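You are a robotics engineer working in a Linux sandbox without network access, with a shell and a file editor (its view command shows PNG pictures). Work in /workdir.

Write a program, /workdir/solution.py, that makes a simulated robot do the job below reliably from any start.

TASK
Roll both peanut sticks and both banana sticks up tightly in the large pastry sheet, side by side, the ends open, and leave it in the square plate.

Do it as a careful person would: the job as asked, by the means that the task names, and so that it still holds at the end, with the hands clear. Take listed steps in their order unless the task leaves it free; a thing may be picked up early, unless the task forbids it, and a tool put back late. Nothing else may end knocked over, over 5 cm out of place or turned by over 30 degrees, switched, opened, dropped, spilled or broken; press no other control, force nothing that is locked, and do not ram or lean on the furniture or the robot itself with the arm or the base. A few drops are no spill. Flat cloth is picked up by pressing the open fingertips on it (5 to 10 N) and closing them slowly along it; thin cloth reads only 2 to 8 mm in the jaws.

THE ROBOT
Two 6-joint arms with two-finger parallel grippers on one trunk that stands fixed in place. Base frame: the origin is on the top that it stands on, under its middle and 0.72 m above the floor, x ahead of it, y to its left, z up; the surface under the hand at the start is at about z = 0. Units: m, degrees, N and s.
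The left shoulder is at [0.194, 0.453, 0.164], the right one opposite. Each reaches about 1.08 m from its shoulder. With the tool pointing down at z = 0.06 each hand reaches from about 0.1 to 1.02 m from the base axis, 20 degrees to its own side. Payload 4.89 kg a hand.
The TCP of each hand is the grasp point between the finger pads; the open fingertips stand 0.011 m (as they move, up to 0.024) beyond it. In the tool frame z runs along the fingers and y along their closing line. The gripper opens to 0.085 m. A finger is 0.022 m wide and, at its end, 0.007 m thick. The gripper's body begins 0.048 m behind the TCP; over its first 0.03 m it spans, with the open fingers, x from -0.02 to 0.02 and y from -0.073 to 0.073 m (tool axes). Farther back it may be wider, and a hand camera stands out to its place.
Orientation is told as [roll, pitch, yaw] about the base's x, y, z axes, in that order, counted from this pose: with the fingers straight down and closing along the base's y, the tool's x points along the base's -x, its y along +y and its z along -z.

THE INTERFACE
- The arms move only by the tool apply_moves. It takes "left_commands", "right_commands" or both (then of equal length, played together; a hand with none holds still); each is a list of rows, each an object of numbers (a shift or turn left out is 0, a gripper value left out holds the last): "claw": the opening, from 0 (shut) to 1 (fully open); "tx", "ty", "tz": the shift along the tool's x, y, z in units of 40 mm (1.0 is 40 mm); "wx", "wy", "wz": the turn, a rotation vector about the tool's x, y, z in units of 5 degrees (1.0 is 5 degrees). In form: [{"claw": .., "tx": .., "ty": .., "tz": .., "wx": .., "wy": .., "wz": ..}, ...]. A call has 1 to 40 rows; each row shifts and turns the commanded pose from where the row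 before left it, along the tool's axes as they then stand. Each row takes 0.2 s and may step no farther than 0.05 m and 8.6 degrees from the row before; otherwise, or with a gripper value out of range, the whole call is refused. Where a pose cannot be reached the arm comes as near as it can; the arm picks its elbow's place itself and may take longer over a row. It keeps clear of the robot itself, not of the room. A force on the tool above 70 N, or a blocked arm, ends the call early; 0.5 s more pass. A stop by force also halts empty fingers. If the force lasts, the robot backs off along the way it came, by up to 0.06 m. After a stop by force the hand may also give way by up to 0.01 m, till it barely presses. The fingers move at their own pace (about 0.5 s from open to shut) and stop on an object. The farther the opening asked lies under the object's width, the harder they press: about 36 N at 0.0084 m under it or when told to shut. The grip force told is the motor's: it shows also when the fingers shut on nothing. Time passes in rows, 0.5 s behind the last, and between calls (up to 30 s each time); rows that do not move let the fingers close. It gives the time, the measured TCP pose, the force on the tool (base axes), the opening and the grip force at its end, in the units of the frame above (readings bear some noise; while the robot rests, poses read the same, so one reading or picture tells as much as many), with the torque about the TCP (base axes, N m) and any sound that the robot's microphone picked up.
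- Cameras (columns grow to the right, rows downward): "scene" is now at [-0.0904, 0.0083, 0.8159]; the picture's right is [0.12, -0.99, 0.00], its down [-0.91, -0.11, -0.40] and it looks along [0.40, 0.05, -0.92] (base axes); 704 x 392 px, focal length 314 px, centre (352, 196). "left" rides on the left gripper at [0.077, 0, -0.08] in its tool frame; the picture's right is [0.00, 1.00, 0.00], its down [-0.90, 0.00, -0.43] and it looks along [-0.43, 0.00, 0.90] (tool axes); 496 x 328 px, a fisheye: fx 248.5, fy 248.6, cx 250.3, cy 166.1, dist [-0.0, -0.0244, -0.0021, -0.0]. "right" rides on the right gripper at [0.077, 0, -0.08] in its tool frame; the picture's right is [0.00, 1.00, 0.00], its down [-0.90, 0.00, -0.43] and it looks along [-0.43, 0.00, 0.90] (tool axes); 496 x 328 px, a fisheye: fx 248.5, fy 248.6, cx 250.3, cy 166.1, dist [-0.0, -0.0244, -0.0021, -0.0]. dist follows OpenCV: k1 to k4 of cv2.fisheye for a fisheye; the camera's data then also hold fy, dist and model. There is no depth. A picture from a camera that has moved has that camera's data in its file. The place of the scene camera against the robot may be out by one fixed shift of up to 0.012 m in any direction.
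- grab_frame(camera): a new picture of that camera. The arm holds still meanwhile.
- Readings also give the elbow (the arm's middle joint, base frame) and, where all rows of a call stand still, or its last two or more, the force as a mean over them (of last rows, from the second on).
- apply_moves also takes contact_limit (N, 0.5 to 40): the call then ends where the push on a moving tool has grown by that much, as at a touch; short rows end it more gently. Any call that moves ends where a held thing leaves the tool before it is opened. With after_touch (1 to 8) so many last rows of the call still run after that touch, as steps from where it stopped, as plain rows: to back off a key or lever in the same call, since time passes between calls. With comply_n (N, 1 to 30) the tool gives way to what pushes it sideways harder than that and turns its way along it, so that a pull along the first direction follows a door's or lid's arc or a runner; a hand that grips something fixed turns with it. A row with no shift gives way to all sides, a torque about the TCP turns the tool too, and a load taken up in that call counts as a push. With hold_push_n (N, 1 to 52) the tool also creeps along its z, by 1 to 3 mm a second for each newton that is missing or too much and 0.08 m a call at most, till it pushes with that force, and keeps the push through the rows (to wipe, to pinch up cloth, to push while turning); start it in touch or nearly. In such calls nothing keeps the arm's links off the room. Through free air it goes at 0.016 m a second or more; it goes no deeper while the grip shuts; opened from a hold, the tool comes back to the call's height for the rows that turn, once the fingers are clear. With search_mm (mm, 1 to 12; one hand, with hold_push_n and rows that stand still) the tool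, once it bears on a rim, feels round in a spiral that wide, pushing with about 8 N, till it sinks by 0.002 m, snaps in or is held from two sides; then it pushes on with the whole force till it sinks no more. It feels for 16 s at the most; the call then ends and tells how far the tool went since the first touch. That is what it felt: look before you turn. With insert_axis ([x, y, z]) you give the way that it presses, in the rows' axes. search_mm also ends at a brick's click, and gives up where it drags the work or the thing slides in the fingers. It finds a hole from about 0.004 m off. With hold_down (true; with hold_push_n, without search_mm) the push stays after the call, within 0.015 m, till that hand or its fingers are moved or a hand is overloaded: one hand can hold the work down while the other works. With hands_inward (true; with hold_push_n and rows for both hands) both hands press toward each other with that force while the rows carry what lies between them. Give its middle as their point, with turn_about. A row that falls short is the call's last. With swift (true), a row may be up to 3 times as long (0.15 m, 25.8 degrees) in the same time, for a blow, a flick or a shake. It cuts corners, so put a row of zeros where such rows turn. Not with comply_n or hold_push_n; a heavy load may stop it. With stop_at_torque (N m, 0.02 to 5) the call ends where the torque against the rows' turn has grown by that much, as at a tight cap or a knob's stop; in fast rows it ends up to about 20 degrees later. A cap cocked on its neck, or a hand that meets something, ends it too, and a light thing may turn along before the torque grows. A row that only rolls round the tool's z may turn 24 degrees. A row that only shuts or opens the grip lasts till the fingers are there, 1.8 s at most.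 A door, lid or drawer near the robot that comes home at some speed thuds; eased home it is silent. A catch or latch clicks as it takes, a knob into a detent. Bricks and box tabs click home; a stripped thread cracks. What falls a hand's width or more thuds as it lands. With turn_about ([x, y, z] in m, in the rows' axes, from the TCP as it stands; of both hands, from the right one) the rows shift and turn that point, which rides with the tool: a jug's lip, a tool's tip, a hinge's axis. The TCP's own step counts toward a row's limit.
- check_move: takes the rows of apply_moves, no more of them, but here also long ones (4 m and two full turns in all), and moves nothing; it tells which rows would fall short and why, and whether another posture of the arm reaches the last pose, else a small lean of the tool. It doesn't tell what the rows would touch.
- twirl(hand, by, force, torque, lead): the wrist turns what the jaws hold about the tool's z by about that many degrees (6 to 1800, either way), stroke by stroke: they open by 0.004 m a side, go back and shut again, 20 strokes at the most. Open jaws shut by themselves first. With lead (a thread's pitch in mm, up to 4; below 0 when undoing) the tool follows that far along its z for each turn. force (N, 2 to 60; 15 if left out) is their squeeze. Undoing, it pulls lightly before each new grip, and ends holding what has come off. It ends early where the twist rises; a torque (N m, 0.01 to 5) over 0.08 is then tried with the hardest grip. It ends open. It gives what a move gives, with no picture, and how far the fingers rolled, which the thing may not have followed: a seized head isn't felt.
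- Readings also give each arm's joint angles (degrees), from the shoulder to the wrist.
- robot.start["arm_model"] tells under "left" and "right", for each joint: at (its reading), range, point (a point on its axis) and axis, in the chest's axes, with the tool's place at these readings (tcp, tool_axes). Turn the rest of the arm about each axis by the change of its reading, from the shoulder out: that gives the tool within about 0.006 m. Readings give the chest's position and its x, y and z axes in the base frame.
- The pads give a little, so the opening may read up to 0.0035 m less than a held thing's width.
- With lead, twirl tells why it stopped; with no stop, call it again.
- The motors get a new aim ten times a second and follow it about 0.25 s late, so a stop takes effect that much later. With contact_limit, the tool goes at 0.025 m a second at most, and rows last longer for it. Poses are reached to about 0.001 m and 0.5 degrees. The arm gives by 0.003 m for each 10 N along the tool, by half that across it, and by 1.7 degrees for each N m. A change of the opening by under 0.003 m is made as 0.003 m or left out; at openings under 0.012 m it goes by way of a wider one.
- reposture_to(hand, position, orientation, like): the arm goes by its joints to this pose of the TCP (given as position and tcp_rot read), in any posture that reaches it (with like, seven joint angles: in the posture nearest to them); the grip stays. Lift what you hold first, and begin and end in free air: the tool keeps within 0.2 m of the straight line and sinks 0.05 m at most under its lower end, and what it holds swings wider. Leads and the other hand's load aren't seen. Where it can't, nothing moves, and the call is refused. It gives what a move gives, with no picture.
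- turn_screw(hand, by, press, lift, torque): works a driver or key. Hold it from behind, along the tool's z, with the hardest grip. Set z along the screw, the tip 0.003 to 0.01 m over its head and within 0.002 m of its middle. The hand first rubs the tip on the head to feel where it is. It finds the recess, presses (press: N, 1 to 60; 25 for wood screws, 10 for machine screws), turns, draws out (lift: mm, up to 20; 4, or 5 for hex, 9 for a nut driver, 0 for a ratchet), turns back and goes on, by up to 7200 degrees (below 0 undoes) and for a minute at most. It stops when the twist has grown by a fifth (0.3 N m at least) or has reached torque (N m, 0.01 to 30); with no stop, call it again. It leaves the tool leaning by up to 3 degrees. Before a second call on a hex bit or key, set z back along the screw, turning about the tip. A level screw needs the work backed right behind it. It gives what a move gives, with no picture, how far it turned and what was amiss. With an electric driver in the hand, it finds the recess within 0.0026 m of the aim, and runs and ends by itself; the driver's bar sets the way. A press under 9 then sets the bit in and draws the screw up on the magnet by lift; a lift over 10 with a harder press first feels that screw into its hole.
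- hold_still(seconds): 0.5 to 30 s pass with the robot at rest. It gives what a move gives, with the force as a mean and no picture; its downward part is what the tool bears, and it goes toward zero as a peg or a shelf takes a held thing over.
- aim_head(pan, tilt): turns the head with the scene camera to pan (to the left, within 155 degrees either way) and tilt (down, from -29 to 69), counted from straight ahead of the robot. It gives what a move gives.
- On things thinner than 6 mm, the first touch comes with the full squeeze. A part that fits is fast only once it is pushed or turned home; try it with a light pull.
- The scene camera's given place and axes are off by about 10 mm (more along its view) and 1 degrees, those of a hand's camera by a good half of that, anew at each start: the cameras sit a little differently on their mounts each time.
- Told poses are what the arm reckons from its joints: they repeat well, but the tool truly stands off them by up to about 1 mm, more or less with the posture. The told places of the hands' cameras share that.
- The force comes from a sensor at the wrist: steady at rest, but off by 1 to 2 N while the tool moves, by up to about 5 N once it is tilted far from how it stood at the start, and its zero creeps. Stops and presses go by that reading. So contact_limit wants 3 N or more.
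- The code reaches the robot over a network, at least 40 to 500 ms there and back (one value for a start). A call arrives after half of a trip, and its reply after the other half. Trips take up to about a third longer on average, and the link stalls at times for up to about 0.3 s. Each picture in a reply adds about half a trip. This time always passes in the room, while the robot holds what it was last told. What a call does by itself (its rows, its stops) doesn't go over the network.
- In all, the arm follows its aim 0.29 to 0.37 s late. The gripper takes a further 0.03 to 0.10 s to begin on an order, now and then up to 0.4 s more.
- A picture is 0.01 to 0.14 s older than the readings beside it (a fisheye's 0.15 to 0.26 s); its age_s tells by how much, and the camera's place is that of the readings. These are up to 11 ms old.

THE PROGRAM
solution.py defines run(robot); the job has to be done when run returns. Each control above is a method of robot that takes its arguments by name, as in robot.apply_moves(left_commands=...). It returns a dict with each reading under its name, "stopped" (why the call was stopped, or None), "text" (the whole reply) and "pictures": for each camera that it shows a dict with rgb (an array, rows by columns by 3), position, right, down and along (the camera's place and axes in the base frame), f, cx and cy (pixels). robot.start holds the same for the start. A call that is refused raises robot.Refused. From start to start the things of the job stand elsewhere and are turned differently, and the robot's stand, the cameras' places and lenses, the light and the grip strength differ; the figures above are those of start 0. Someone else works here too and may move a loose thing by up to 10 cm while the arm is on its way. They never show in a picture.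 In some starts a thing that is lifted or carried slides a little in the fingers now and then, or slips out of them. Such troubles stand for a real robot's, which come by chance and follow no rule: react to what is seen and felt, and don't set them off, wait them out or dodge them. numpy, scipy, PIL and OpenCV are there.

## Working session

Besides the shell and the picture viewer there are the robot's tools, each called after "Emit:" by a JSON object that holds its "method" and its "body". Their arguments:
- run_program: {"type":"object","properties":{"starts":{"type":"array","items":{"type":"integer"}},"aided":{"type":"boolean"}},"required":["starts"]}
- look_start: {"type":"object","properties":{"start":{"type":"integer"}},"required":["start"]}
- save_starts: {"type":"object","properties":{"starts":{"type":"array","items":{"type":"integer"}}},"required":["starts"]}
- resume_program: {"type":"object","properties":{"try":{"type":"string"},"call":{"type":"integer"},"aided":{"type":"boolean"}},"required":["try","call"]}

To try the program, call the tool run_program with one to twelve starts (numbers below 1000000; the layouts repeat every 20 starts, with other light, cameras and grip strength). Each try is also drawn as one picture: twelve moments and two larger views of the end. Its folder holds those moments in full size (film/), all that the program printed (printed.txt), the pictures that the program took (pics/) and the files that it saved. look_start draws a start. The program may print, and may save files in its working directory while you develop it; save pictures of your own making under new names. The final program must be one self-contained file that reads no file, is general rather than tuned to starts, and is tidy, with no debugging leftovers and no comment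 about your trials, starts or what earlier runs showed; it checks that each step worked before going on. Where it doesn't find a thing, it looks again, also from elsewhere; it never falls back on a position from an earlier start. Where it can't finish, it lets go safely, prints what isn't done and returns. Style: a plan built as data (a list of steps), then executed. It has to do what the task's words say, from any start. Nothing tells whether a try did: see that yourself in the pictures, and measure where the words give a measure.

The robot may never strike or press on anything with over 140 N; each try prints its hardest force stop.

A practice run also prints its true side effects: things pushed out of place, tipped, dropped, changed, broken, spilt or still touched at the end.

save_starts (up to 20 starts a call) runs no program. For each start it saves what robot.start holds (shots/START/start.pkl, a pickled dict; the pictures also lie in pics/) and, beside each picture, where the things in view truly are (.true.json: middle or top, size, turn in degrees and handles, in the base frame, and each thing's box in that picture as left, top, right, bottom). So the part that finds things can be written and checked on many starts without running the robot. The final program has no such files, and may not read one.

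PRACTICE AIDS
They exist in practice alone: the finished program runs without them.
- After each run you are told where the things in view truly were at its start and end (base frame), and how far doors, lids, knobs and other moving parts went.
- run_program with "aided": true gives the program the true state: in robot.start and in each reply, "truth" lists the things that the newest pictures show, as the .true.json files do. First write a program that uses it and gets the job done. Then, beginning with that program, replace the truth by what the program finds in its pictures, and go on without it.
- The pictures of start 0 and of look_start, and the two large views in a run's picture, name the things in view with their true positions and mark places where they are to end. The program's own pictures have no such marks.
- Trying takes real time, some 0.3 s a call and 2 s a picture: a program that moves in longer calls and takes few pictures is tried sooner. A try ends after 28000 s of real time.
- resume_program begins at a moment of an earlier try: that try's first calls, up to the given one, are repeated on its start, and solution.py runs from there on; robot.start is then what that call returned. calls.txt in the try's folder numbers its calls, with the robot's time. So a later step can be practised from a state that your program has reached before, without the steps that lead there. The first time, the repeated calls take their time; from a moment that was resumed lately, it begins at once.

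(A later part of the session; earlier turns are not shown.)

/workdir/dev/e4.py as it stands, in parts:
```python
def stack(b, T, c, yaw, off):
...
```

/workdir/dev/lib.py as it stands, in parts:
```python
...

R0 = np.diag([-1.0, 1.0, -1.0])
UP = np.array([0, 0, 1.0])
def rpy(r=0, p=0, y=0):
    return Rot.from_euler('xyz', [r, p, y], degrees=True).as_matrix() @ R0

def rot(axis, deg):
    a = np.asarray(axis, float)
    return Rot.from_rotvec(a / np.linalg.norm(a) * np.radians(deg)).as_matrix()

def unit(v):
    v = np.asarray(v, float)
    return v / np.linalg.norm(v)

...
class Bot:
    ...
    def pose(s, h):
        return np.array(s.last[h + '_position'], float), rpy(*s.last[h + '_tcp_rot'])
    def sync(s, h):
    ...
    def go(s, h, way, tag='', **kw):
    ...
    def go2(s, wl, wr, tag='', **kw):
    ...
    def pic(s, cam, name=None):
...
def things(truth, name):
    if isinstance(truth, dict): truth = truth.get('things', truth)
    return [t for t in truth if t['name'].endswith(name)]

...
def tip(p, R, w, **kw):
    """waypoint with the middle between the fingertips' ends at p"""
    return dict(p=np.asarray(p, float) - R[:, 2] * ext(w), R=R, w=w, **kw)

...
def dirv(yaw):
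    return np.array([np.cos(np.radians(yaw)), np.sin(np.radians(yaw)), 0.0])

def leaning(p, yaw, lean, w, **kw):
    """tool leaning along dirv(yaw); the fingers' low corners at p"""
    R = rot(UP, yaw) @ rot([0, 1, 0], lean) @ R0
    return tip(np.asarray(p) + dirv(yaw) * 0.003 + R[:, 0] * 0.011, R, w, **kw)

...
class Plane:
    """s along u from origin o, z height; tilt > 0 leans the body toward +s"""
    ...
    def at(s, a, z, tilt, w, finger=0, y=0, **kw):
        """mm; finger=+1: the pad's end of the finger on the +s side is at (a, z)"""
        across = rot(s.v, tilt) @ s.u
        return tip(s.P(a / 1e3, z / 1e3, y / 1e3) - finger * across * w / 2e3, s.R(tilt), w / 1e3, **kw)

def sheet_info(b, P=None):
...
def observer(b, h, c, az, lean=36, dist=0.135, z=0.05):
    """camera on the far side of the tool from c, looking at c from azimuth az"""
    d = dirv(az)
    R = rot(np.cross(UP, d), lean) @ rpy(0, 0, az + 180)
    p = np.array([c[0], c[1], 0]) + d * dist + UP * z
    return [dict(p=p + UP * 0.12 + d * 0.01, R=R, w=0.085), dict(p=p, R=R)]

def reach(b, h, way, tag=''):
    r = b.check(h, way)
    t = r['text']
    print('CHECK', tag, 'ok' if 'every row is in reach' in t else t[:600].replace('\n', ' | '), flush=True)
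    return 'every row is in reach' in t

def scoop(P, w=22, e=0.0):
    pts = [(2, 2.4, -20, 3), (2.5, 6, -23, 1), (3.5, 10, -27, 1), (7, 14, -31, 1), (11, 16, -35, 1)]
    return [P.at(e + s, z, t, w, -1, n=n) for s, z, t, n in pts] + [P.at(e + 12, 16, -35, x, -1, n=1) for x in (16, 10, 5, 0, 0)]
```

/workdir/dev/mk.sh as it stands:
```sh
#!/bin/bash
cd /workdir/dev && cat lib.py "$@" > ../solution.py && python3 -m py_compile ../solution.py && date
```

```bash
cd /workdir; cat > dev/cam.py <<'EOF'
import numpy as np, cv2, pickle
def project(p, X):
    X = np.asarray(X, float) - np.array(p['position'])
    x = X @ np.array(p['right']); y = X @ np.array(p['down']); z = X @ np.array(p['along'])
    if p.get('dist') is None or p.get('model') != 'fisheye':
        return np.stack([p['cx'] + p['f'] * x / z, p['cy'] + p.get('fy', p['f']) * y / z], -1)
    r = np.hypot(x, y) + 1e-12; t = np.arctan2(r, z); k = p['dist']
    d = t * (1 + k[0] * t**2 + k[1] * t**4 + k[2] * t**6 + k[3] * t**8)
    return np.stack([p['cx'] + p['f'] * d * x / r, p['cy'] + p['fy'] * d * y / r], -1)
def warp(p, o, u, v, s0, s1, t0, t1, px=4):
    S, T = np.meshgrid(np.arange(s0, s1, 1 / px), np.arange(t1, t0, -1 / px))
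    X = np.asarray(o) + S[..., None] * np.asarray(u) / 1e3 + T[..., None] * np.asarray(v) / 1e3
    q = project(p, X).astype(np.float32)
    return cv2.remap(p['rgb'], q[..., 0], q[..., 1], cv2.INTER_CUBIC)
EOF
cat > dev/endview.py <<'EOF'
import sys, pickle, numpy as np, cv2, os
sys.path.insert(0, '/workdir/dev')
from cam import *
out, cols, px = sys.argv[1], int(sys.argv[2]), float(sys.argv[3]); ims = []
for f in sys.argv[4:]:
    try: p, tr = pickle.load(open(f.replace('.png', '.pkl'), 'rb'))
    except Exception: ims.append(None); continue
    if isinstance(tr, dict): tr = tr['things']
    st = [t for t in tr if t['name'].endswith('stick')]
    if not st: ims.append(None); continue
    c = np.mean([t['centre'] for t in st], 0); a = np.radians(st[0]['yaw']); ax = np.array([np.cos(a), np.sin(a), 0])
    if (np.array(p['position']) - c) @ ax < 0: ax = -ax
    u = np.cross([0, 0, 1], ax); o = c + ax * 0.0625; o[2] = 0
    im = warp(p, o, u, [0, 0, 1], -45, 45, -2, 62, px)[:, :, ::-1].copy()
    im = cv2.normalize(im, None, 0, 255, cv2.NORM_MINMAX)
    for t in st:
        s = (np.array(t['centre']) - o) @ u * 1e3; z = t['centre'][2] * 1e3
        cv2.rectangle(im, (int((s - 8 + 45) * px), int((62 - z - 8) * px)), (int((s + 8 + 45) * px), int((62 - z + 8) * px)), (255, 0, 0), 1)
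    cv2.putText(im, f.split('/')[-2][4:] + ' ' + os.path.basename(f)[:-4], (4, 16), 0, 0.5, (0, 0, 255), 2)
    ims.append(im)
z = [i for i in ims if i is not None][0] * 0
ims = [z if i is None else i for i in ims]
while len(ims) % cols: ims.append(z)
cv2.imwrite(out, np.vstack([np.hstack(ims[i:i + cols]) for i in range(0, len(ims), cols)]))
EOF
python3 dev/endview.py view/s.png 4 5 $(for s in 6 9 8; do for n in 12 21 22 32; do echo runs/024_start$s/s$n.png; done; done)
```

```text
(no output)
```

View /workdir/view/s.png

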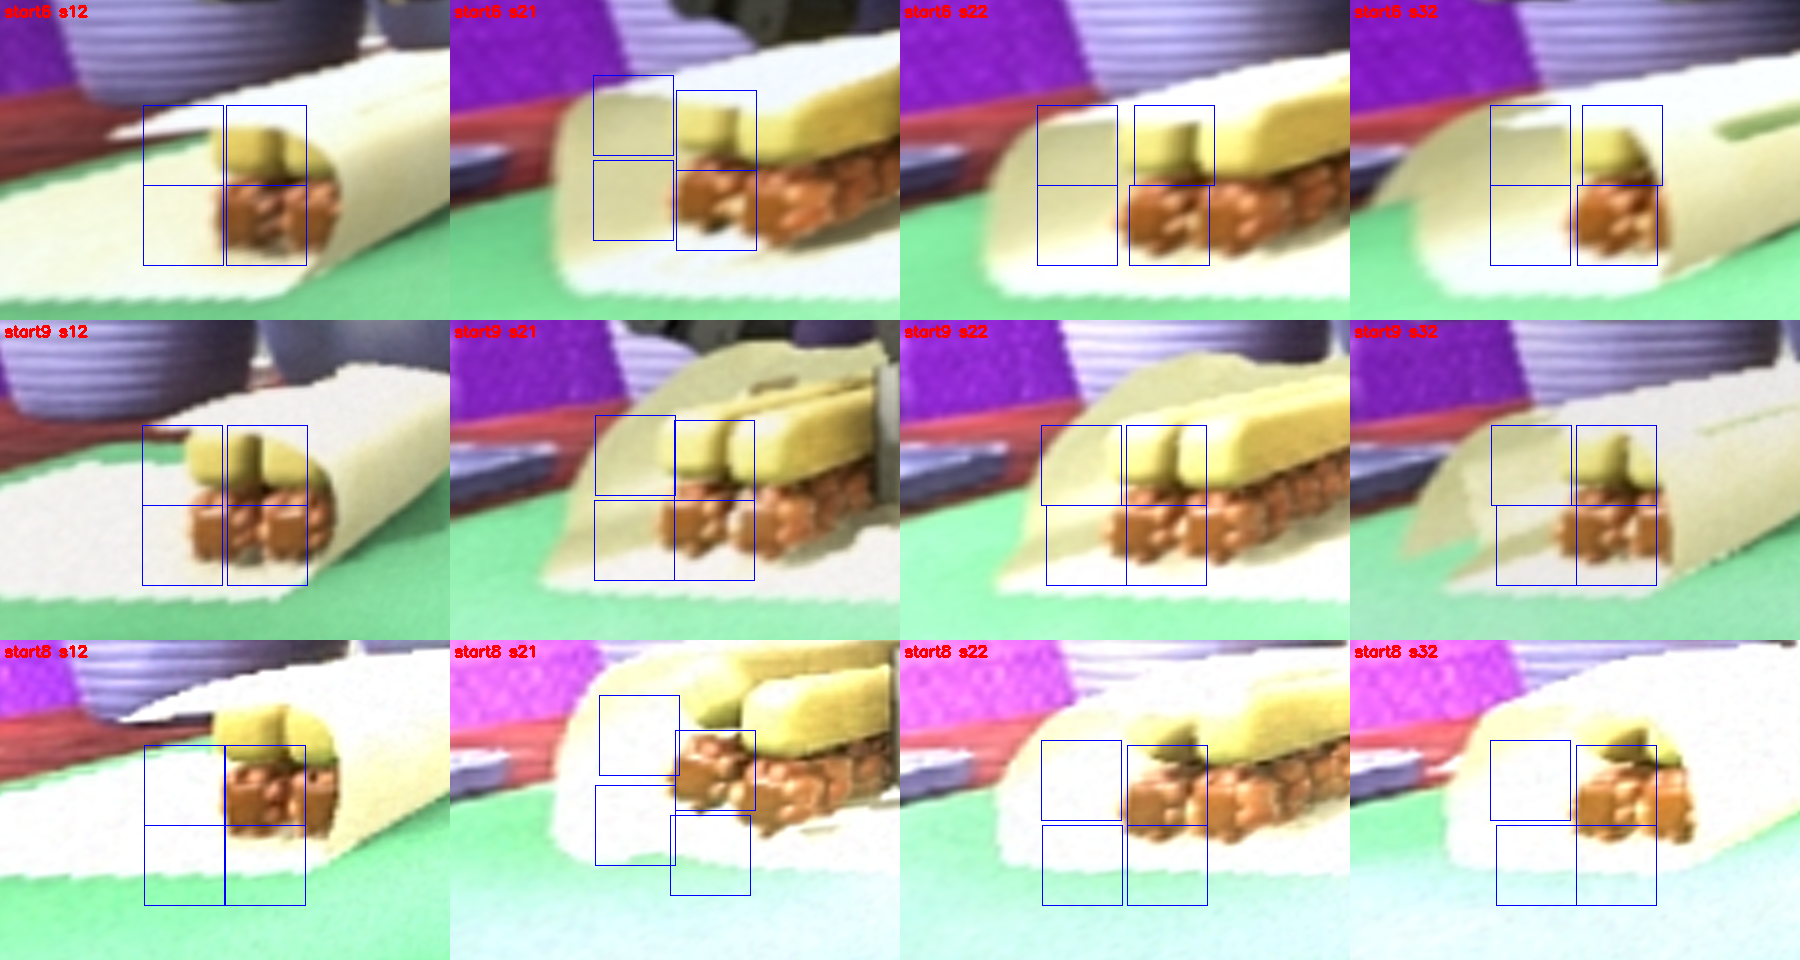

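```bash
cd /workdir; for s in 4 13 10 15; do head -1 runs/024_start$s/printed.txt; grep -E "SHORT|to edge|scoop " runs/024_start$s/printed.txt | sed -E 's/ real=[0-9.]+//; s/ T=.*//' | cut -c1-220; done; python3 - <<'EOF'
import pickle,glob,numpy as np,re
for d in sorted(glob.glob('runs/024_start*')):
    first={};mv={}
    for f in ['v_cal0','v_scene0','v_cal1','v_cal2','v_twist','v_tray0','v_carry0','v_stack0','v_tray1','v_stack1','v_foldA','v_lay','v_foldB','v_plate','v_end']:
        try: p,tr=pickle.load(open(f'{d}/{f}.pkl','rb'))
        except Exception: continue
        for t in tr:
            if 'centre' not in t or any(k in t['name'] for k in('stick','sheet','wrapper','roll')) and 'board' not in t['name']: continue
            c=np.array(t['centre']); n=t['name']
            first.setdefault(n,c)
            if np.linalg.norm(c-first[n])>0.002: mv.setdefault(n,(f,np.round(c-first[n],3).tolist()))
    print(d[9:],mv)
s=pickle.load(open('shots/0/start.pkl','rb'))
print(s['arm_model']['right'])
for i in range(20):
    s=pickle.load(open(f'shots/{i}/start.pkl','rb')); print(i,s['left_position'],s['right_position'],s['left_tcp_rot'][2],s['right_tcp_rot'][2], s['right_joint angles'][0])
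EOF
```

```text
layout 4 c [0.199 0.058 0.008] psi -0.8680514497455434 a 76
[38] to edge left rows=7 t=64.0 p=[ 0.1848 -0.0603  0.0341] err=[-0.4 -0.8 -0.5] rot=[20.0, 0.3, -6.4] F=[0.0, -0.3, 2.4]
SHORT: ['left hand out of reach, approached as far as the arm can: row 11 (row 11: the arm would meet the other arm; short by 0.003 m and 0.0 degrees)']
[39] scoop left rows=14 t=67.1 p=[ 0.1864 -0.0512  0.042 ] err=[1.1 7.3 6. ] rot=[33.2, -0.2, -6.5] F=[0.6, -0.9, 3.3]
layout 13 c [ 0.221 -0.03   0.008] psi 0.0 a 64
[36] to edge left rows=7 t=61.2 p=[ 0.2292 -0.1489  0.0349] err=[0.4 0.1 0.3] rot=[19.9, 0.1, 5.0] F=[-0.5, 0.9, -0.7]
SHORT: ['left hand out of reach, approached as far as the arm can: row 7 (row 7: the arm would meet the other arm; short by 0.004 m and 4.0 degrees)']
[37] scoop left rows=14 t=63.4 p=[ 0.2284 -0.1428  0.0329] err=[-0.3  5.2 -3.1] rot=[23.4, 0.0, 5.0] F=[-0.4, 1.0, -0.8]
layout 10 c [0.25025 0.043   0.008  ] psi -12.277098051108025 a 52
[35] to edge left rows=6 t=61.0 p=[ 0.2283 -0.0747  0.0352] err=[ 0.4 -0.3  0.6] rot=[19.9, -0.1, -11.4] F=[1.7, -2.1, 0.8]
SHORT: ['left hand out of reach, approached as far as the arm can: row 9 (row 9: the arm would meet the other arm; short by 0.002 m and 4.0 degrees)']
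[36] scoop left rows=14 t=63.6 p=[ 0.2294 -0.0685  0.0415] err=[1.3 4.9 5.5] rot=[31.2, 0.2, -11.4] F=[2.7, -3.1, 0.3]
layout 15 c [ 0.235  -0.0135  0.008 ] psi -16.69924423399362 a 60
[35] to edge left rows=6 t=59.3 p=[ 0.2002 -0.1273  0.0345] err=[ 0.1  0.  -0.1] rot=[20.1, 0.1, -17.0] F=[-0.5, 0.7, 0.2]
SHORT: ['left hand out of reach, approached as far as the arm can: row 7 (row 7: the arm would meet the other arm; short by 0.004 m and 4.0 degrees)']
[36] scoop left rows=14 t=61.3 p=[ 0.2023 -0.1218  0.0335] err=[ 1.9  4.6 -2.5] rot=[23.3, -0.1, -17.0] F=[-0.2, 0.8, -0.6]
start0 {'peanut': ('v_cal0', [0.008, -0.011, -0.006])}
start1 {}
start10 {'peanut': ('v_tray0', [0.004, 0.008, -0.002])}
start11 {'peanut': ('v_tray0', [0.004, 0.008, -0.002])}
start13 {'peanut': ('v_tray0', [-0.015, 0.043, 0.007])}
start15 {}
start2 {'peanut': ('v_tray0', [0.004, 0.008, -0.002])}
start4 {'peanut': ('v_tray0', [-0.003, 0.048, 0.001])}
start5 {'peanut': ('v_tray0', [0.004, 0.008, -0.002])}
start6 {'peanut': ('v_tray0', [0.017, 0.024, 0.002])}
start8 {'peanut': ('v_tray0', [0.005, 0.005, 0.004])}
start9 {'peanut': ('v_tray0', [0.004, 0.008, -0.002])}
{'at': [35.36, 15.6, 0.0, 83.23, 98.83, 90.0, 35.39], 'range': [[-170.0, 170.0], [-95.0, 112.0], [0.0, 0.0], [2.0, 164.0], [-66.0, 273.0], [-170.0, 170.0], [-175.0, 175.0]], 'point': [[0.06, -0.42, 0.0], [-0.0199, -0.3075, 0.0], [-0.0199, -0.3075, 0.0], [0.1491, -0.3482, 0.4094], [0.465, -0.124, 0.3492], [0.3915, -0.0204, 0.3492], [0.4731, 0.0375, 0.2492]], 'axis': [[0.0, 0.0, 1.0], [-0.5787, 0.8155, 0.0], [0.0, 0.0, 0.0], [-0.5787, 0.8155, 0.0], [0.5787, -0.8155, 0.0], [-0.8155, -0.5787, 0.0001], [-0.0001, 0.0, -1.0]], 'slides': [False, False, False, False, False, False, False], 'tcp': [0.4731, 0.0375, 0.1072], 'tool_axes': [[-1.0, 0.0005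, 0.0001], [0.0005, 1.0, 0.0], [-0.0001, 0.0, -1.0]]}
0 [0.139, 0.6583, 0.2401] [0.473, 0.0375, 0.2709] 0.0 0.0 35.4
1 [0.3466, 0.9155, 0.214] [0.3874, 0.0237, 0.3264] 0.0 0.0 39.5
2 [0.4987, 0.4989, 0.3117] [0.4747, 0.0004, 0.2654] 0.0 0.0 32.3
3 [0.4388, 0.4059, 0.3279] [0.558, -0.0576, 0.2942] 0.1 0.0 23.5
4 [0.1407, 0.6591, 0.333] [0.473, 0.039, 0.2485] 0.0 0.1 35.5
5 [0.4315, 0.6645, 0.2616] [0.4749, 0.0014, 0.2609] 0.0 0.0 32.4
6 [0.4279, 0.4919, 0.2625] [0.4738, 0.0235, 0.3127] -0.1 0.0 34.2
7 [0.26, 0.6509, 0.3347] [0.4738, 0.0307, 0.2647] 0.0 -0.1 34.8
8 [0.3547, 0.9162, 0.234] [0.4746, 0.0018, 0.336] 0.0 0.0 32.4
9 [0.5164, 0.5498, 0.3207] [0.4736, 0.0354, 0.2611] 0.0 -0.1 35.2
10 [0.4322, 0.57, 0.3106] [0.4744, 0.0129, 0.2537] 0.0 0.0 33.3
11 [0.3081, 0.7826, 0.4238] [0.4697, 0.0669, 0.2453] 0.0 0.0 37.8
12 [0.5529, 0.5882, 0.2447] [0.561, -0.0213, 0.237] 0.0 0.0 26.4
13 [0.4957, 0.4743, 0.2643] [0.4742, -0.021, 0.3398] 0.1 0.0 30.5
14 [0.5126, 0.4049, 0.3012] [0.4746, -0.0111, 0.264] 0.0 0.0 31.3
15 [0.4586, 0.4569, 0.2481] [0.3864, 0.0414, 0.3255] 0.0 0.0 41.0
16 [0.5458, 0.5732, 0.2692] [0.5608, 0.0058, 0.24] 0.0 0.0 28.6
17 [0.5197, 0.5063, 0.2667] [0.4736, 0.0279, 0.2917] 0.0 0.0 34.6
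18 [0.5063, 0.6308, 0.2943] [0.4739, -0.0241, 0.279] -0.1 0.0 30.2
19 [0.4883, 0.5046, 0.3181] [0.4746, -0.001, 0.3376] 0.0 0.0 32.2
```

View /workdir/runs/024_start13/film.png

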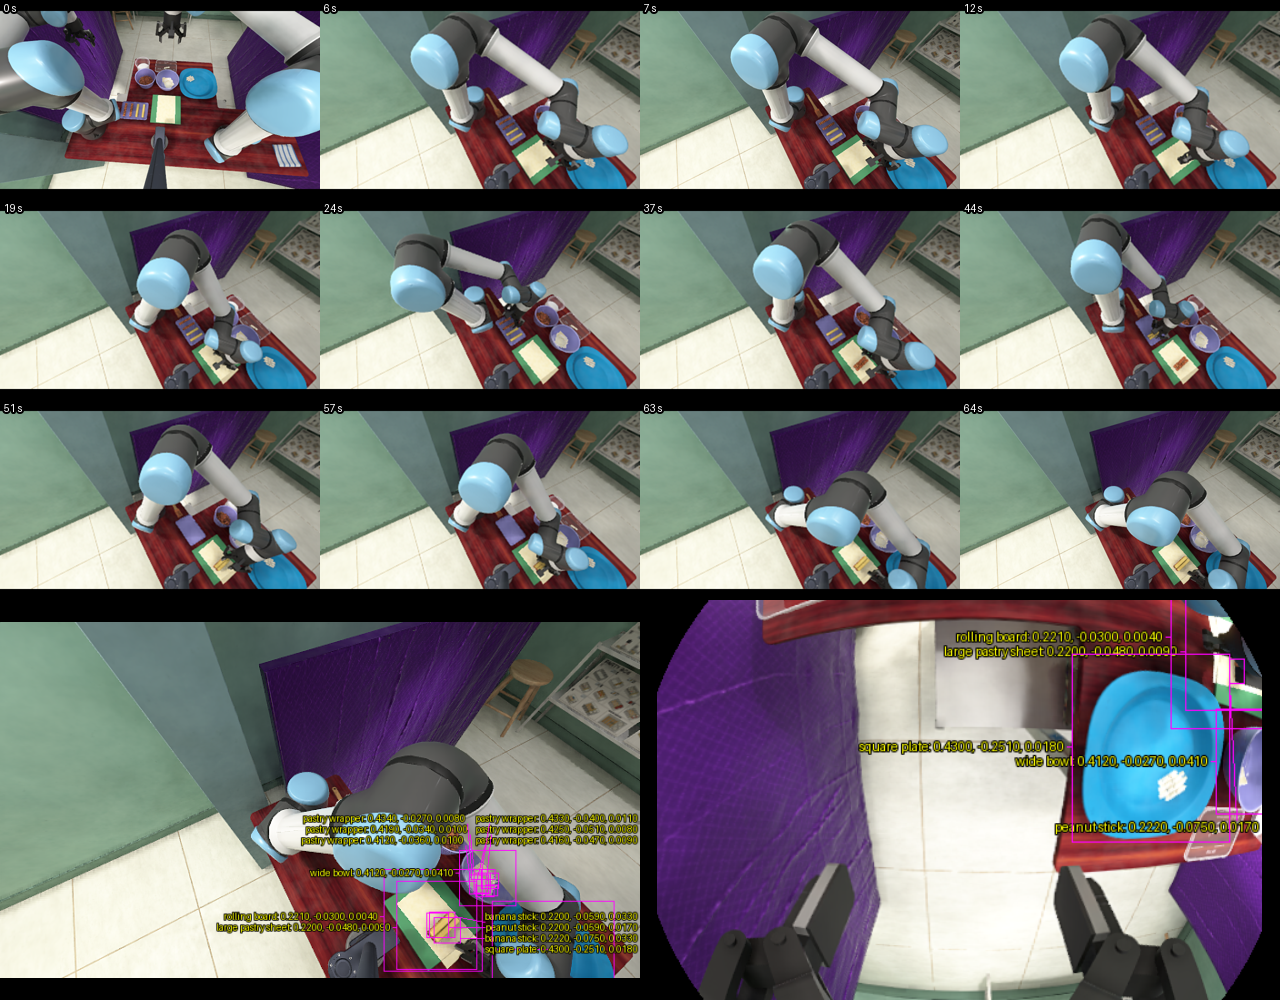

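```bash
cd /workdir; python3 - <<'EOF'
s=open('dev/lib.py').read()
if 'LOG = ' not in s:
    s=s.replace("R0 = np.diag","import builtins\nLOG = open('log.txt', 'w')\ndef print(*a, **k): builtins.print(*a, file=LOG, flush=True)\n\nR0 = np.diag",1)
    open('dev/lib.py','w').write(s)
EOF
cat > dev/log.sh <<'EOF'
#!/bin/bash
f="$1"/log.txt; [ -f $f ] || f="$1"/printed.txt
sed -E 's/ T=\[[^]]*\]//; s/ rows=[0-9]+//; s/ left//; s/; the commanded pose.*//; s/ real=[0-9.]+//; s/ err=\[[^]]*\]//' $f | cut -c1-${2:-210}
EOF
cat > dev/g3.py <<'EOF'
def corners(b):
    return np.array(things(b.seen, 'sheet')[0]['own_corners'])

def hover(c, z, yaw, w=0.085, **kw):
    return dict(p=[c[0], c[1], z], R=rpy(0, 0, yaw), w=w, **kw)

def spin(y0, y1, deg=23):
    n = int(np.ceil(abs(y1 - y0) / 90))
    return [dict(R=rpy(0, 0, y0 + (y1 - y0) * (i + 1) / n), deg=deg) for i in range(n)]

def fold(b, P, e, a, top=41):
    b.go('left', [P.at(e + 5, 70, -10, 22), P.at(e - 6, 30, -20, 22, -1), P.at(e - 5, 8, -20, 22, -1, step=0.02)], 'to edge')
    b.go('left', [P.at(e - 5, 2.3, -20, 22, -1, n=2)] + scoop(P, e=e), 'scoop')
    r = a - e - 11
    way = [P.at(a - r * np.cos(np.radians(t)), 9 + r * np.sin(np.radians(t)), -35 + (t - 7) * 0.45, 0, n=1) for t in (15, 27, 39, 51, 63, 75, 88)]
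    r -= top - 11
    z0 = np.interp(r, [30, 45], [52, 47]); last = np.degrees(np.arccos((z0 - top) / r)); s0 = a + r * np.sin(np.radians(last))
    for tilt_end in (33, 26, 20, 14):
        if reach(b, 'left', [P.at(a, 70, 0, 0), P.at(s0 + 3, z0, tilt_end + 1, 0)], f'tilt {tilt_end}'): break
    ts = np.linspace(0, last, 7)[1:]
    way += [P.at(a + r * np.sin(np.radians(t)), top + r * np.cos(np.radians(t)), 2 + t / last * (tilt_end - 2), 0, n=1) for t in ts]
    b.go('left', way, 'arc')
    b.go('left', [P.at(s0, z0, tilt_end, 7, 1, n=1), P.at(s0, z0, tilt_end, 14, 1, n=1), P.at(s0 - 8, z0 + 9, tilt_end / 2, 28, -1, n=3), P.at(s0 - 8, 62, 0, 40, -1, n=3)], 'open')

def clasp(b, P, m, off, g, lo):
    L = b.go('left', [P.at(m + off, 55, 0, 52), P.at(m + off, 12, 0, 52, step=0.012), P.at(m + off * 0.6, 12, 0, 46, n=1), P.at(m + off * 0.1, 12, 0, 40, n=1), P.at(m + off * 0.1, 12, 0, g, n=3)], 'grip')
    for _ in range(3):
        f = L['left_finger_force']
        if f >= lo: break
        g2 = g - np.clip((lo + 1.5 - f) / 3.5, 0.5, 1.5)
        L = b.go('left', [P.at(m + off * 0.1, 12, 0, g + 4, n=2), P.at(m + off * 0.1, 12, 0, g2, n=3)], f'regrip {g2:.1f}'); g = g2
    return g

def run(robot):
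    try: job(robot)
    except Halt as e: print('HALT', e); builtins.print('HALT', e)

def job(robot):
    b = Bot(robot)
    b.seen = robot.start['truth']
    C = corners(b); c = C.mean(0); d = C[3] - C[0]; psi = np.degrees(np.arctan2(d[1], d[0]))
    plate = np.array([t for t in b.seen if t['name'] == 'plate'][0]['top'])
    LAY = [(.181,.062),(.267,.051),(.248,0),(.25,.001),(.199,.058),(.249,.034),(.244,.005),(.184,.05),(.246,.063),(.235,-.003),(.25,.043),(.243,.052),(.269,.002),(.221,-.03),(.203,-.035),(.235,-.013),(.256,.012),(.249,.003),(.235,-.007),(.251,-.006)]
    lay = int(np.argmin(np.linalg.norm(np.array(LAY) - c[:2], axis=1)))
    a, D = {0: (88, 16), 4: (76, 8), 7: (80, 16), 10: (84, 8), 12: (72, 16), 13: (92, 8), 14: (76, 16), 15: (88, 8), 16: (84, 16), 17: (80, 8), 18: (92, 16), 19: (72, 8)}.get(lay, (84, 12))
    print('layout', lay, 'c', c, 'psi', psi, 'a', a, 'D', D)
    robot.aim_head(pan=60, tilt=60)
    p = b.pose('left')[0]
    way = []
    if p[1] > 0.72:
        p = p + [0, 0.07 * (p[2] < 0.38), 0]; way.append(dict(p=p))
        p = np.r_[p[:2], 0.47]; way.append(dict(p=p))
    way += [dict(p=[0.42, 0.5, max(p[2], 0.26)]), dict(p=[0.38, 0.25, 0.26])]
    b.go2(way, [dict(p=[0.28, -0.19, 0.34], R=rpy(0, 0, -20))])
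    park = [dict(p=[0.06 + 0.285 * np.cos(np.radians(t)), -0.42 + 0.285 * np.sin(np.radians(t)), 0.34], R=rpy(0, 0, -20)) for t in (65, 85, 105, 125, 145)]
    if reach(b, 'right', park, 'park'): b.go('right', park, 'park')
    else: b.go('right', [dict(p=[0.42, -0.42, 0.5], R=rpy(0, 0, -20))] + [dict(p=[0.06 + 0.33 * np.cos(np.radians(t)), -0.42 + 0.33 * np.sin(np.radians(t)), 0.5], R=rpy(0, 0, t / 3)) for t in (-30, -60, -90, -115, -135)], 'park2')
    print(b.last['right_joint angles'], b.last['right_elbow'])
    b.go('left', hover(c, 0.2, psi))
    b.pic('left', 'v_cal0')
    b.go('left', spin(psi, psi - 180)); b.pic('left', 'v_cal1')
    b.go('left', spin(psi - 180, psi - 93) + [dict(p=[c[0], c[1], 0.15])]); b.pic('left', 'v_cal2')
    # twist
    c1 = c - dirv(psi + 90) * 0.016
    Q = rot(UP, 90)[:2, :2]
    f = np.r_[np.linalg.solve(np.eye(2) - Q, c1[:2] - Q @ c[:2]), 0.008]
    R = rpy(0, 0, psi - 93); w = 0.05
    b.go('left', [tip(f + UP * 0.03, R, w), tip(f + UP * 0.006, R, w, step=0.03), tip(f + UP * 0.0003, R, w, step=0.003)], 'down')
    b.go('left', [dict(n=2)], 'press', hold_push_n=6)
    p, R = b.cmd['left']
    b.go('left', [dict(R=rot(UP, 95.5) @ R, n=12)], 'twist', hold_push_n=6)
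    b.go('left', [tip(f + UP * 0.04, rpy(0, 0, psi), w, step=0.02), hover(c, 0.17, psi)], 'up')
    b.pic('left', 'v_twist'); sheet_info(b)
    C = corners(b)
    o = np.argsort(C[:, 1]); eA = C[o[:2]].mean(0); eB = C[o[2:]].mean(0)
    u = unit((eB - eA) * [1, 1, 0]); th = np.degrees(np.arctan2(u[1], u[0]))
    edge = ((c - dirv(psi + 90) * 0.102) - eA) @ u * 1000
    print('th-psi', th - psi, 'overhang', edge)
    P = Plane(eA, th, cam=-90); yaw = th - 90
    # stack
    for k, kind in enumerate(('peanut stick', 'banana stick')):
        m = np.mean([t['centre'] for t in things(robot.start['truth'], kind)], 0); ys = things(robot.start['truth'], kind)[0]['yaw']
        for L in (20, 28, 36, 44):
            if reach(b, 'left', [leaning([m[0], m[1] + 0.005, 0.07], ys, L, 0.085), leaning([m[0], m[1] + 0.005, 0.006], ys, L, 0.085)], f'lean {L}'): break
        b.go('left', [leaning([m[0] + 0.03, m[1] - 0.05, 0.12], ys, L, 0.085), leaning([m[0], m[1], 0.07], ys, L, 0.085)], 'over')
        b.pic('left', f'v_tray{k}'); sheet_info(b)
        pair = things(b.seen, kind)
        m = np.mean([t['centre'] for t in pair], 0); m[2] = 0.0062; ys = (pair[0]['yaw'] + 90) % 180 - 90; g = (0.031, 0.030)[k]
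        b.go('left', [leaning(m + [0, 0, 0.025], ys, L, 0.066), leaning(m, ys, L, 0.066, step=0.01)] + [leaning(m, ys, L, w, n=1) for w in np.linspace(0.062, 0.034, 7)] + [leaning(m, ys, L, g, n=3)], 'gather')
        q = P.P((a + 16) / 1e3, 0.0117 + 0.016 * k)
        b.go('left', [leaning(m + [0, 0, 0.05], ys, L, g, step=0.015), leaning(q + [0, 0, 0.035], yaw, L, g)], 'carry')
        b.pic('left', f'v_carry{k}')
        b.go('left', [leaning(q, yaw, L, g, step=0.01), dict(n=1), leaning(q, yaw, L, 0.038, n=3), leaning(q + [0, 0, 0.05], yaw, L, 0.038, step=0.015)], 'place')
        b.go('left', hover(q, 0.13, yaw)); b.pic('left', f'v_stack{k}'); sheet_info(b, P)
    m = a + 16
    b.go('left', [P.at(m, 50, 0, 39), P.at(m, 11.5, 0, 39, step=0.01), dict(n=1), P.at(m, 11.5, 0, 35, n=1), P.at(m, 11.5, 0, 31.8, n=2)], 'square')
    b.go('left', [P.at(m, 11.5, 0, 39, n=2), P.at(m, 60, 0, 39, step=0.016)], 'leave')
    fold(b, P, 0, a)
    b.go('left', hover(P.P(m / 1e3, 0), 0.14, yaw)); b.pic('left', 'v_foldA'); sheet_info(b, P)
    # air turn
    g = clasp(b, P, m, np.interp(a, [72, 90], [-2, 4]), 32.3, 5)
    tail = 198 - a
    Z = tail + 28
    P2 = Plane(c - dirv(psi + 90) * 0.114, psi + 90, cam=90)
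    mf = tail - 17
    x = lambda h: mf - h - D
    b.go('left', [P.at(m + 1, 20, 0, g, n=1), P.at(m + 15, 60, 0, g, n=2), P.at(m + 15, Z, 0, g, n=3)], 'lift')
    b.pic('left', 'v_lift'); sheet_info(b, P)
    b.go('left', spin(yaw, psi - 180, 18) + [P2.at(x(tail - 8) - 22, Z, 0, g, step=0.03), dict(n=2)], 'turn')
    b.pic('left', 'v_turn'); sheet_info(b, P2)
    way = [P2.at(x(tail - 8) - 22, 12 + tail - 5, 0, g, n=1), P2.at(x(tail - 18), 12 + tail - 18, 0, g, n=2), P2.at(x(20), 32, 0, g, step=0.018),
           P2.at(mf - 8 - 0.6 * D, 20, 0, g, n=2), P2.at(mf - 3 - 0.3 * D, 15, 0, g, n=1), P2.at(mf, 12.3, 0, g, n=2)]
    b.go('left', way, 'lay')
    P = P2; m = mf
    b.pic('left', 'v_down'); sheet_info(b, P)
    b.go('left', [P.at(m, 12, 0, 42, n=2), P.at(m, 60, 0, 42, step=0.016), hover(P.P(0.07, 0), 0.14, psi - 180)], 'release')
    b.pic('left', 'v_lay'); sheet_info(b, P)
    C = corners(b); e = min(((C[:2].mean(0) - P.o) @ P.u), ((C[2:].mean(0) - P.o) @ P.u)) * 1000
    print('tail end', e)
    fold(b, P, e, m - 16.5, top=42)
    b.go('left', hover(P.P(m / 1e3, 0), 0.14, psi - 180)); b.pic('left', 'v_foldB'); sheet_info(b, P)
    g = clasp(b, P, m, np.interp(a, [72, 90], [5, 1]), 33.4, 6)
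    D = Plane(plate - dirv(33) * 0.012, 213, cam=90)
    b.go('left', [P.at(m, 20, 0, g, n=1), P.at(m, 100, 0, g, n=3), dict(R=D.R(0), deg=23), D.at(0, 100, 0, g)], 'carry')
    b.pic('left', 'v_plate')
    b.go('left', [D.at(0, 25, 0, g), D.at(0, 7.8, 0, g, step=0.008)], 'down')
    b.go('left', [D.at(0, 7.8, 0, 42, n=2), D.at(0, 60, 0, 42, step=0.015), dict(p=D.P(0, 0.15), w=0.085)], 'release')
    b.pic('left', 'v_end'); sheet_info(b, D)
    way = observer(b, 'left', D.o, 123, lean=36, dist=0.135, z=0.065)
    if reach(b, 'left', way, 'obs'):
        b.go('left', way, 'observer'); b.pic('left', 's50')
EOF
dev/mk.sh g3.py
```

```text
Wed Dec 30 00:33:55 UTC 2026
```

Emit:
{"method": "run_program", "body": {"starts": [0,4,7,10,12,13,14,15,16,17,18,19], "aided": true}}

```text
start 0: the program ran to its end; ended at 115 s after 72 calls; force stops 0; side effects: none; picture: runs/026_start0/film.png
truly, at the start (base frame, m): plate top [0.43, -0.151, 0.004], turned 90.0 degrees; large pastry sheet middle [0.181, 0.062, 0.008], its own corners [[0.075, 0.112, 0.008], [0.091, -0.012, 0.008], [0.287, 0.012, 0.008], [0.272, 0.136, 0.008]], 100% lying open; peanut stick middle [0.193, 0.344, 0.012], turned 0.0 degrees; peanut stick middle [0.193, 0.303, 0.012], turned 0.0 degrees; banana stick middle [0.193, 0.262, 0.012], turned 0.0 degrees; banana stick middle [0.193, 0.221, 0.012], turned 0.0 degrees; wide bowl middle [0.412, 0.073, 0.041], turned 90.0 degrees; pastry wrapper middle [0.433, 0.06, 0.011], its own corners [[0.46, 0.041, 0.022], [0.446, 0.085, 0.009], [0.405, 0.077, 0.008], [0.416, 0.039, 0.01]], 100% lying open; pastry wrapper middle [0.448, 0.088, 0.01], its own corners [[0.467, 0.068, 0.02], [0.458, 0.111, 0.027], [0.431, 0.107, 0.004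], [0.431, 0.062, 0.004]], 93% lying open; pastry wrapper middle [0.43, 0.066, 0.009], its own corners [[0.464, 0.048, 0.023], [0.443, 0.091, 0.008], [0.398, 0.084, 0.006], [0.412, 0.042, 0.008]], 100% lying open; pastry wrapper middle [0.434, 0.073, 0.008], its own corners [[0.467, 0.057, 0.022], [0.449, 0.096, 0.011], [0.402, 0.088, 0.006], [0.414, 0.049, 0.008]], 100% lying open; pastry wrapper middle [0.419, 0.066, 0.01], its own corners [[0.455, 0.062, 0.014], [0.427, 0.097, 0.006], [0.385, 0.071, 0.006], [0.407, 0.034, 0.01]], 100% lying open; pastry wrapper middle [0.425, 0.049, 0.008], its own corners [[0.449, 0.033, 0.019], [0.451, 0.071, 0.006], [0.395, 0.065, 0.005], [0.404, 0.028, 0.01]], 100% lying open; pastry wrapper middle [0.416, 0.053, 0.009], its own corners [[0.444, 0.036, 0.015], [0.437, 0.075, 0.008], [0.389, 0.069, 0.005], [0.393, 0.031, 0.01]], 100% lying open; pastry wrapper middle [0.412, 0.064, 0.01], its own corners [[0.441, 0.054, 0.012], [0.425, 0.09, 0.008], [0.386, 0.077, 0.006], [0.403, 0.034, 0.01]], 100% lying open; pastry wrapper middle [0.431, 0.077, 0.007], its own corners [[0.466, 0.066, 0.02], [0.445, 0.106, 0.012], [0.395, 0.085, 0.005], [0.413, 0.05, 0.008]], 100% lying open
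truly, at the end (base frame, m): plate top [0.429, -0.151, 0.004], turned 90.0 degrees; large pastry sheet middle [0.415, -0.158, 0.011], its own corners [[0.399, -0.095, 0.008], [0.475, -0.191, 0.004], [0.415, -0.228, 0.004], [0.358, -0.117, 0.005]], 33% lying open; peanut stick middle [0.17, 0.123, 0.016], turned 10.0 degrees; peanut stick middle [0.175, 0.095, 0.016], turned 12.0 degrees; banana stick middle [0.429, -0.153, 0.014], turned -57.0 degrees; banana stick middle [0.411, -0.157, 0.013], turned -58.0 degrees; wide bowl middle [0.413, 0.077, 0.041], turned 90.0 degrees; square plate middle [0.429, -0.151, 0.018], turned 90.0 degrees; peanut roll middle [0.464, -0.115, 0.009], turned 123.0 degrees; peanut roll middle [0.471, -0.104, 0.009], turned 123.0 degrees; peanut roll middle [0.48, -0.097, 0.009], turned 123.0 degrees; peanut roll middle [0.488, -0.091, 0.011], turned 126.0 degrees; rolling board middle [0.181, 0.062, 0.004], turned -83.0 degrees; peanut roll middle [0.569, 0.081, 0.009], turned 106.0 degrees; container lid middle [0.586, 0.087, 0.003], turned 88.0 degrees; ribbed bowl middle [0.42, 0.229, 0.041], turned 90.0 degrees

start 4: the program ran to its end; ended at 128 s after 71 calls; force stops 0; side effects: wrapper bowl is still touched; picture: runs/026_start4/film.png
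truly, at the start (base frame, m): plate top [0.43, -0.151, 0.004], turned 90.0 degrees; large pastry sheet middle [0.199, 0.058, 0.008], its own corners [[0.101, 0.122, 0.008], [0.099, -0.003, 0.008], [0.297, -0.006, 0.008], [0.299, 0.119, 0.008]], 100% lying open; peanut stick middle [0.187, 0.328, 0.012], turned 0.0 degrees; peanut stick middle [0.186, 0.287, 0.012], turned 0.0 degrees; banana stick middle [0.186, 0.246, 0.012], turned 0.0 degrees; banana stick middle [0.186, 0.205, 0.012], turned 0.0 degrees; wide bowl middle [0.412, 0.073, 0.041], turned 90.0 degrees; pastry wrapper middle [0.433, 0.06, 0.011], its own corners [[0.46, 0.041, 0.022], [0.446, 0.085, 0.009], [0.405, 0.077, 0.008], [0.416, 0.039, 0.01]], 100% lying open; pastry wrapper middle [0.448, 0.088, 0.01], its own corners [[0.467, 0.068, 0.02], [0.458, 0.111, 0.027], [0.431, 0.107, 0.004], [0.431, 0.062, 0.004]], 93% lying open; pastry wrapper middle [0.43, 0.066, 0.009], its own corners [[0.464, 0.048, 0.023], [0.443, 0.091, 0.008], [0.398, 0.084, 0.006], [0.412, 0.042, 0.008]], 100% lying open; pastry wrapper middle [0.434, 0.073, 0.008], its own corners [[0.467, 0.057, 0.022], [0.449, 0.096, 0.011], [0.402, 0.088, 0.006], [0.414, 0.049, 0.008]], 100% lying open; pastry wrapper middle [0.425, 0.049, 0.008], its own corners [[0.449, 0.033, 0.019], [0.451, 0.071, 0.006], [0.395, 0.065, 0.005], [0.404, 0.028, 0.01]], 100% lying open; pastry wrapper middle [0.419, 0.066, 0.01], its own corners [[0.455, 0.062, 0.014], [0.427, 0.097, 0.006], [0.385, 0.071, 0.006], [0.407, 0.034, 0.01]], 100% lying open; pastry wrapper middle [0.416, 0.053, 0.009], its own corners [[0.444, 0.036, 0.015], [0.437, 0.075, 0.008], [0.389, 0.069, 0.005], [0.393, 0.031, 0.01]], 100% lying open; pastry wrapper middle [0.412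, 0.064, 0.01], its own corners [[0.441, 0.054, 0.012], [0.425, 0.09, 0.008], [0.386, 0.077, 0.006], [0.403, 0.034, 0.01]], 100% lying open; pastry wrapper middle [0.431, 0.077, 0.007], its own corners [[0.466, 0.066, 0.02], [0.445, 0.106, 0.012], [0.395, 0.085, 0.005], [0.413, 0.05, 0.008]], 100% lying open
truly, at the end (base frame, m): plate top [0.429, -0.151, 0.004], turned 90.0 degrees; large pastry sheet middle [0.421, -0.153, 0.013], its own corners [[0.326, -0.163, 0.021], [0.39, -0.241, 0.021], [0.503, -0.111, 0.018], [0.444, -0.077, 0.029]], 62% lying open; peanut stick middle [0.427, -0.153, 0.013], turned -58.0 degrees; peanut stick middle [0.412, -0.162, 0.013], turned -58.0 degrees; banana stick middle [0.429, -0.156, 0.029], turned -58.0 degrees; banana stick middle [0.413, -0.161, 0.029], turned -58.0 degrees; wide bowl middle [0.414, 0.077, 0.041], turned 90.0 degrees; square plate middle [0.429, -0.151, 0.018], turned 90.0 degrees; peanut roll middle [0.471, -0.104, 0.009], turned 123.0 degrees; peanut roll middle [0.48, -0.097, 0.009], turned 123.0 degrees; peanut roll middle [0.488, -0.091, 0.011], turned 126.0 degrees; pastry wrapper middle [0.45, 0.091, 0.01], its own corners [[0.468, 0.072, 0.02], [0.459, 0.114, 0.026], [0.432, 0.11, 0.004], [0.432, 0.066, 0.004]], 92% lying open; rolling board middle [0.199, 0.058, 0.004], turned -91.0 degrees; peanut roll middle [0.569, 0.081, 0.009], turned 106.0 degrees; container lid middle [0.586, 0.087, 0.003], turned 88.0 degrees; ribbed bowl middle [0.42, 0.229, 0.041], turned 90.0 degrees

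start 7: the program ran to its end; ended at 141 s after 71 calls; force stops 0; side effects: none; picture: runs/026_start7/film.png
truly, at the start (base frame, m): plate top [0.43, -0.151, 0.004], turned 90.0 degrees; large pastry sheet middle [0.184, 0.05, 0.008], its own corners [[0.091, 0.122, 0.008], [0.079, -0.003, 0.008], [0.276, -0.022, 0.008], [0.288, 0.102, 0.008]], 100% lying open; peanut stick middle [0.183, 0.342, 0.012], turned 1.0 degrees; peanut stick middle [0.184, 0.301, 0.012], turned 1.0 degrees; banana stick middle [0.185, 0.26, 0.012], turned 1.0 degrees; banana stick middle [0.186, 0.219, 0.012], turned 1.0 degrees; wide bowl middle [0.412, 0.073, 0.041], turned 90.0 degrees; pastry wrapper middle [0.433, 0.06, 0.011], its own corners [[0.46, 0.041, 0.022], [0.446, 0.085, 0.009], [0.405, 0.077, 0.008], [0.416, 0.039, 0.01]], 100% lying open; pastry wrapper middle [0.43, 0.066, 0.009], its own corners [[0.464, 0.048, 0.023], [0.443, 0.091, 0.008], [0.398, 0.084, 0.006], [0.412, 0.042, 0.008]], 100% lying open; pastry wrapper middle [0.448, 0.088, 0.01], its own corners [[0.467, 0.068, 0.02], [0.458, 0.111, 0.027], [0.431, 0.107, 0.004], [0.431, 0.062, 0.004]], 93% lying open; pastry wrapper middle [0.425, 0.049, 0.008], its own corners [[0.449, 0.033, 0.019], [0.451, 0.071, 0.006], [0.395, 0.065, 0.005], [0.404, 0.028, 0.01]], 100% lying open; pastry wrapper middle [0.434, 0.073, 0.008], its own corners [[0.467, 0.057, 0.022], [0.449, 0.096, 0.011], [0.402, 0.088, 0.006], [0.414, 0.049, 0.008]], 100% lying open; pastry wrapper middle [0.419, 0.066, 0.01], its own corners [[0.455, 0.062, 0.014], [0.427, 0.097, 0.006], [0.385, 0.071, 0.006], [0.407, 0.034, 0.01]], 100% lying open; pastry wrapper middle [0.416, 0.053, 0.009], its own corners [[0.444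, 0.036, 0.015], [0.437, 0.075, 0.008], [0.389, 0.069, 0.005], [0.393, 0.031, 0.01]], 100% lying open; pastry wrapper middle [0.412, 0.064, 0.01], its own corners [[0.441, 0.054, 0.012], [0.425, 0.09, 0.008], [0.386, 0.077, 0.006], [0.403, 0.034, 0.01]], 100% lying open; pastry wrapper middle [0.431, 0.077, 0.007], its own corners [[0.466, 0.066, 0.02], [0.445, 0.106, 0.012], [0.395, 0.085, 0.005], [0.413, 0.05, 0.008]], 100% lying open
truly, at the end (base frame, m): plate top [0.429, -0.151, 0.004], turned 90.0 degrees; large pastry sheet middle [0.406, -0.159, 0.011], its own corners [[0.395, -0.088, 0.015], [0.467, -0.179, 0.013], [0.395, -0.242, 0.013], [0.341, -0.14, 0.006]], 45% lying open; peanut stick middle [0.177, 0.052, 0.016], turned -52.0 degrees; peanut stick middle [0.143, 0.034, 0.017], turned -60.0 degrees; banana stick middle [0.424, -0.147, 0.014], turned -57.0 degrees; banana stick middle [0.406, -0.15, 0.014], turned -57.0 degrees; wide bowl middle [0.414, 0.077, 0.041], turned 90.0 degrees; square plate middle [0.429, -0.151, 0.018], turned 90.0 degrees; peanut roll middle [0.464, -0.115, 0.009], turned 123.0 degrees; peanut roll middle [0.471, -0.104, 0.009], turned 123.0 degrees; peanut roll middle [0.48, -0.097, 0.009], turned 123.0 degrees; peanut roll middle [0.488, -0.091, 0.011], turned 126.0 degrees; rolling board middle [0.184, 0.05, 0.004], turned -96.0 degrees; peanut roll middle [0.569, 0.081, 0.009], turned 106.0 degrees; container lid middle [0.586, 0.087, 0.003], turned 88.0 degrees; ribbed bowl middle [0.42, 0.229, 0.041], turned 90.0 degrees

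start 10: the program ran to its end; ended at 127 s after 71 calls; force stops 0; side effects: none; picture: runs/026_start10/film.png
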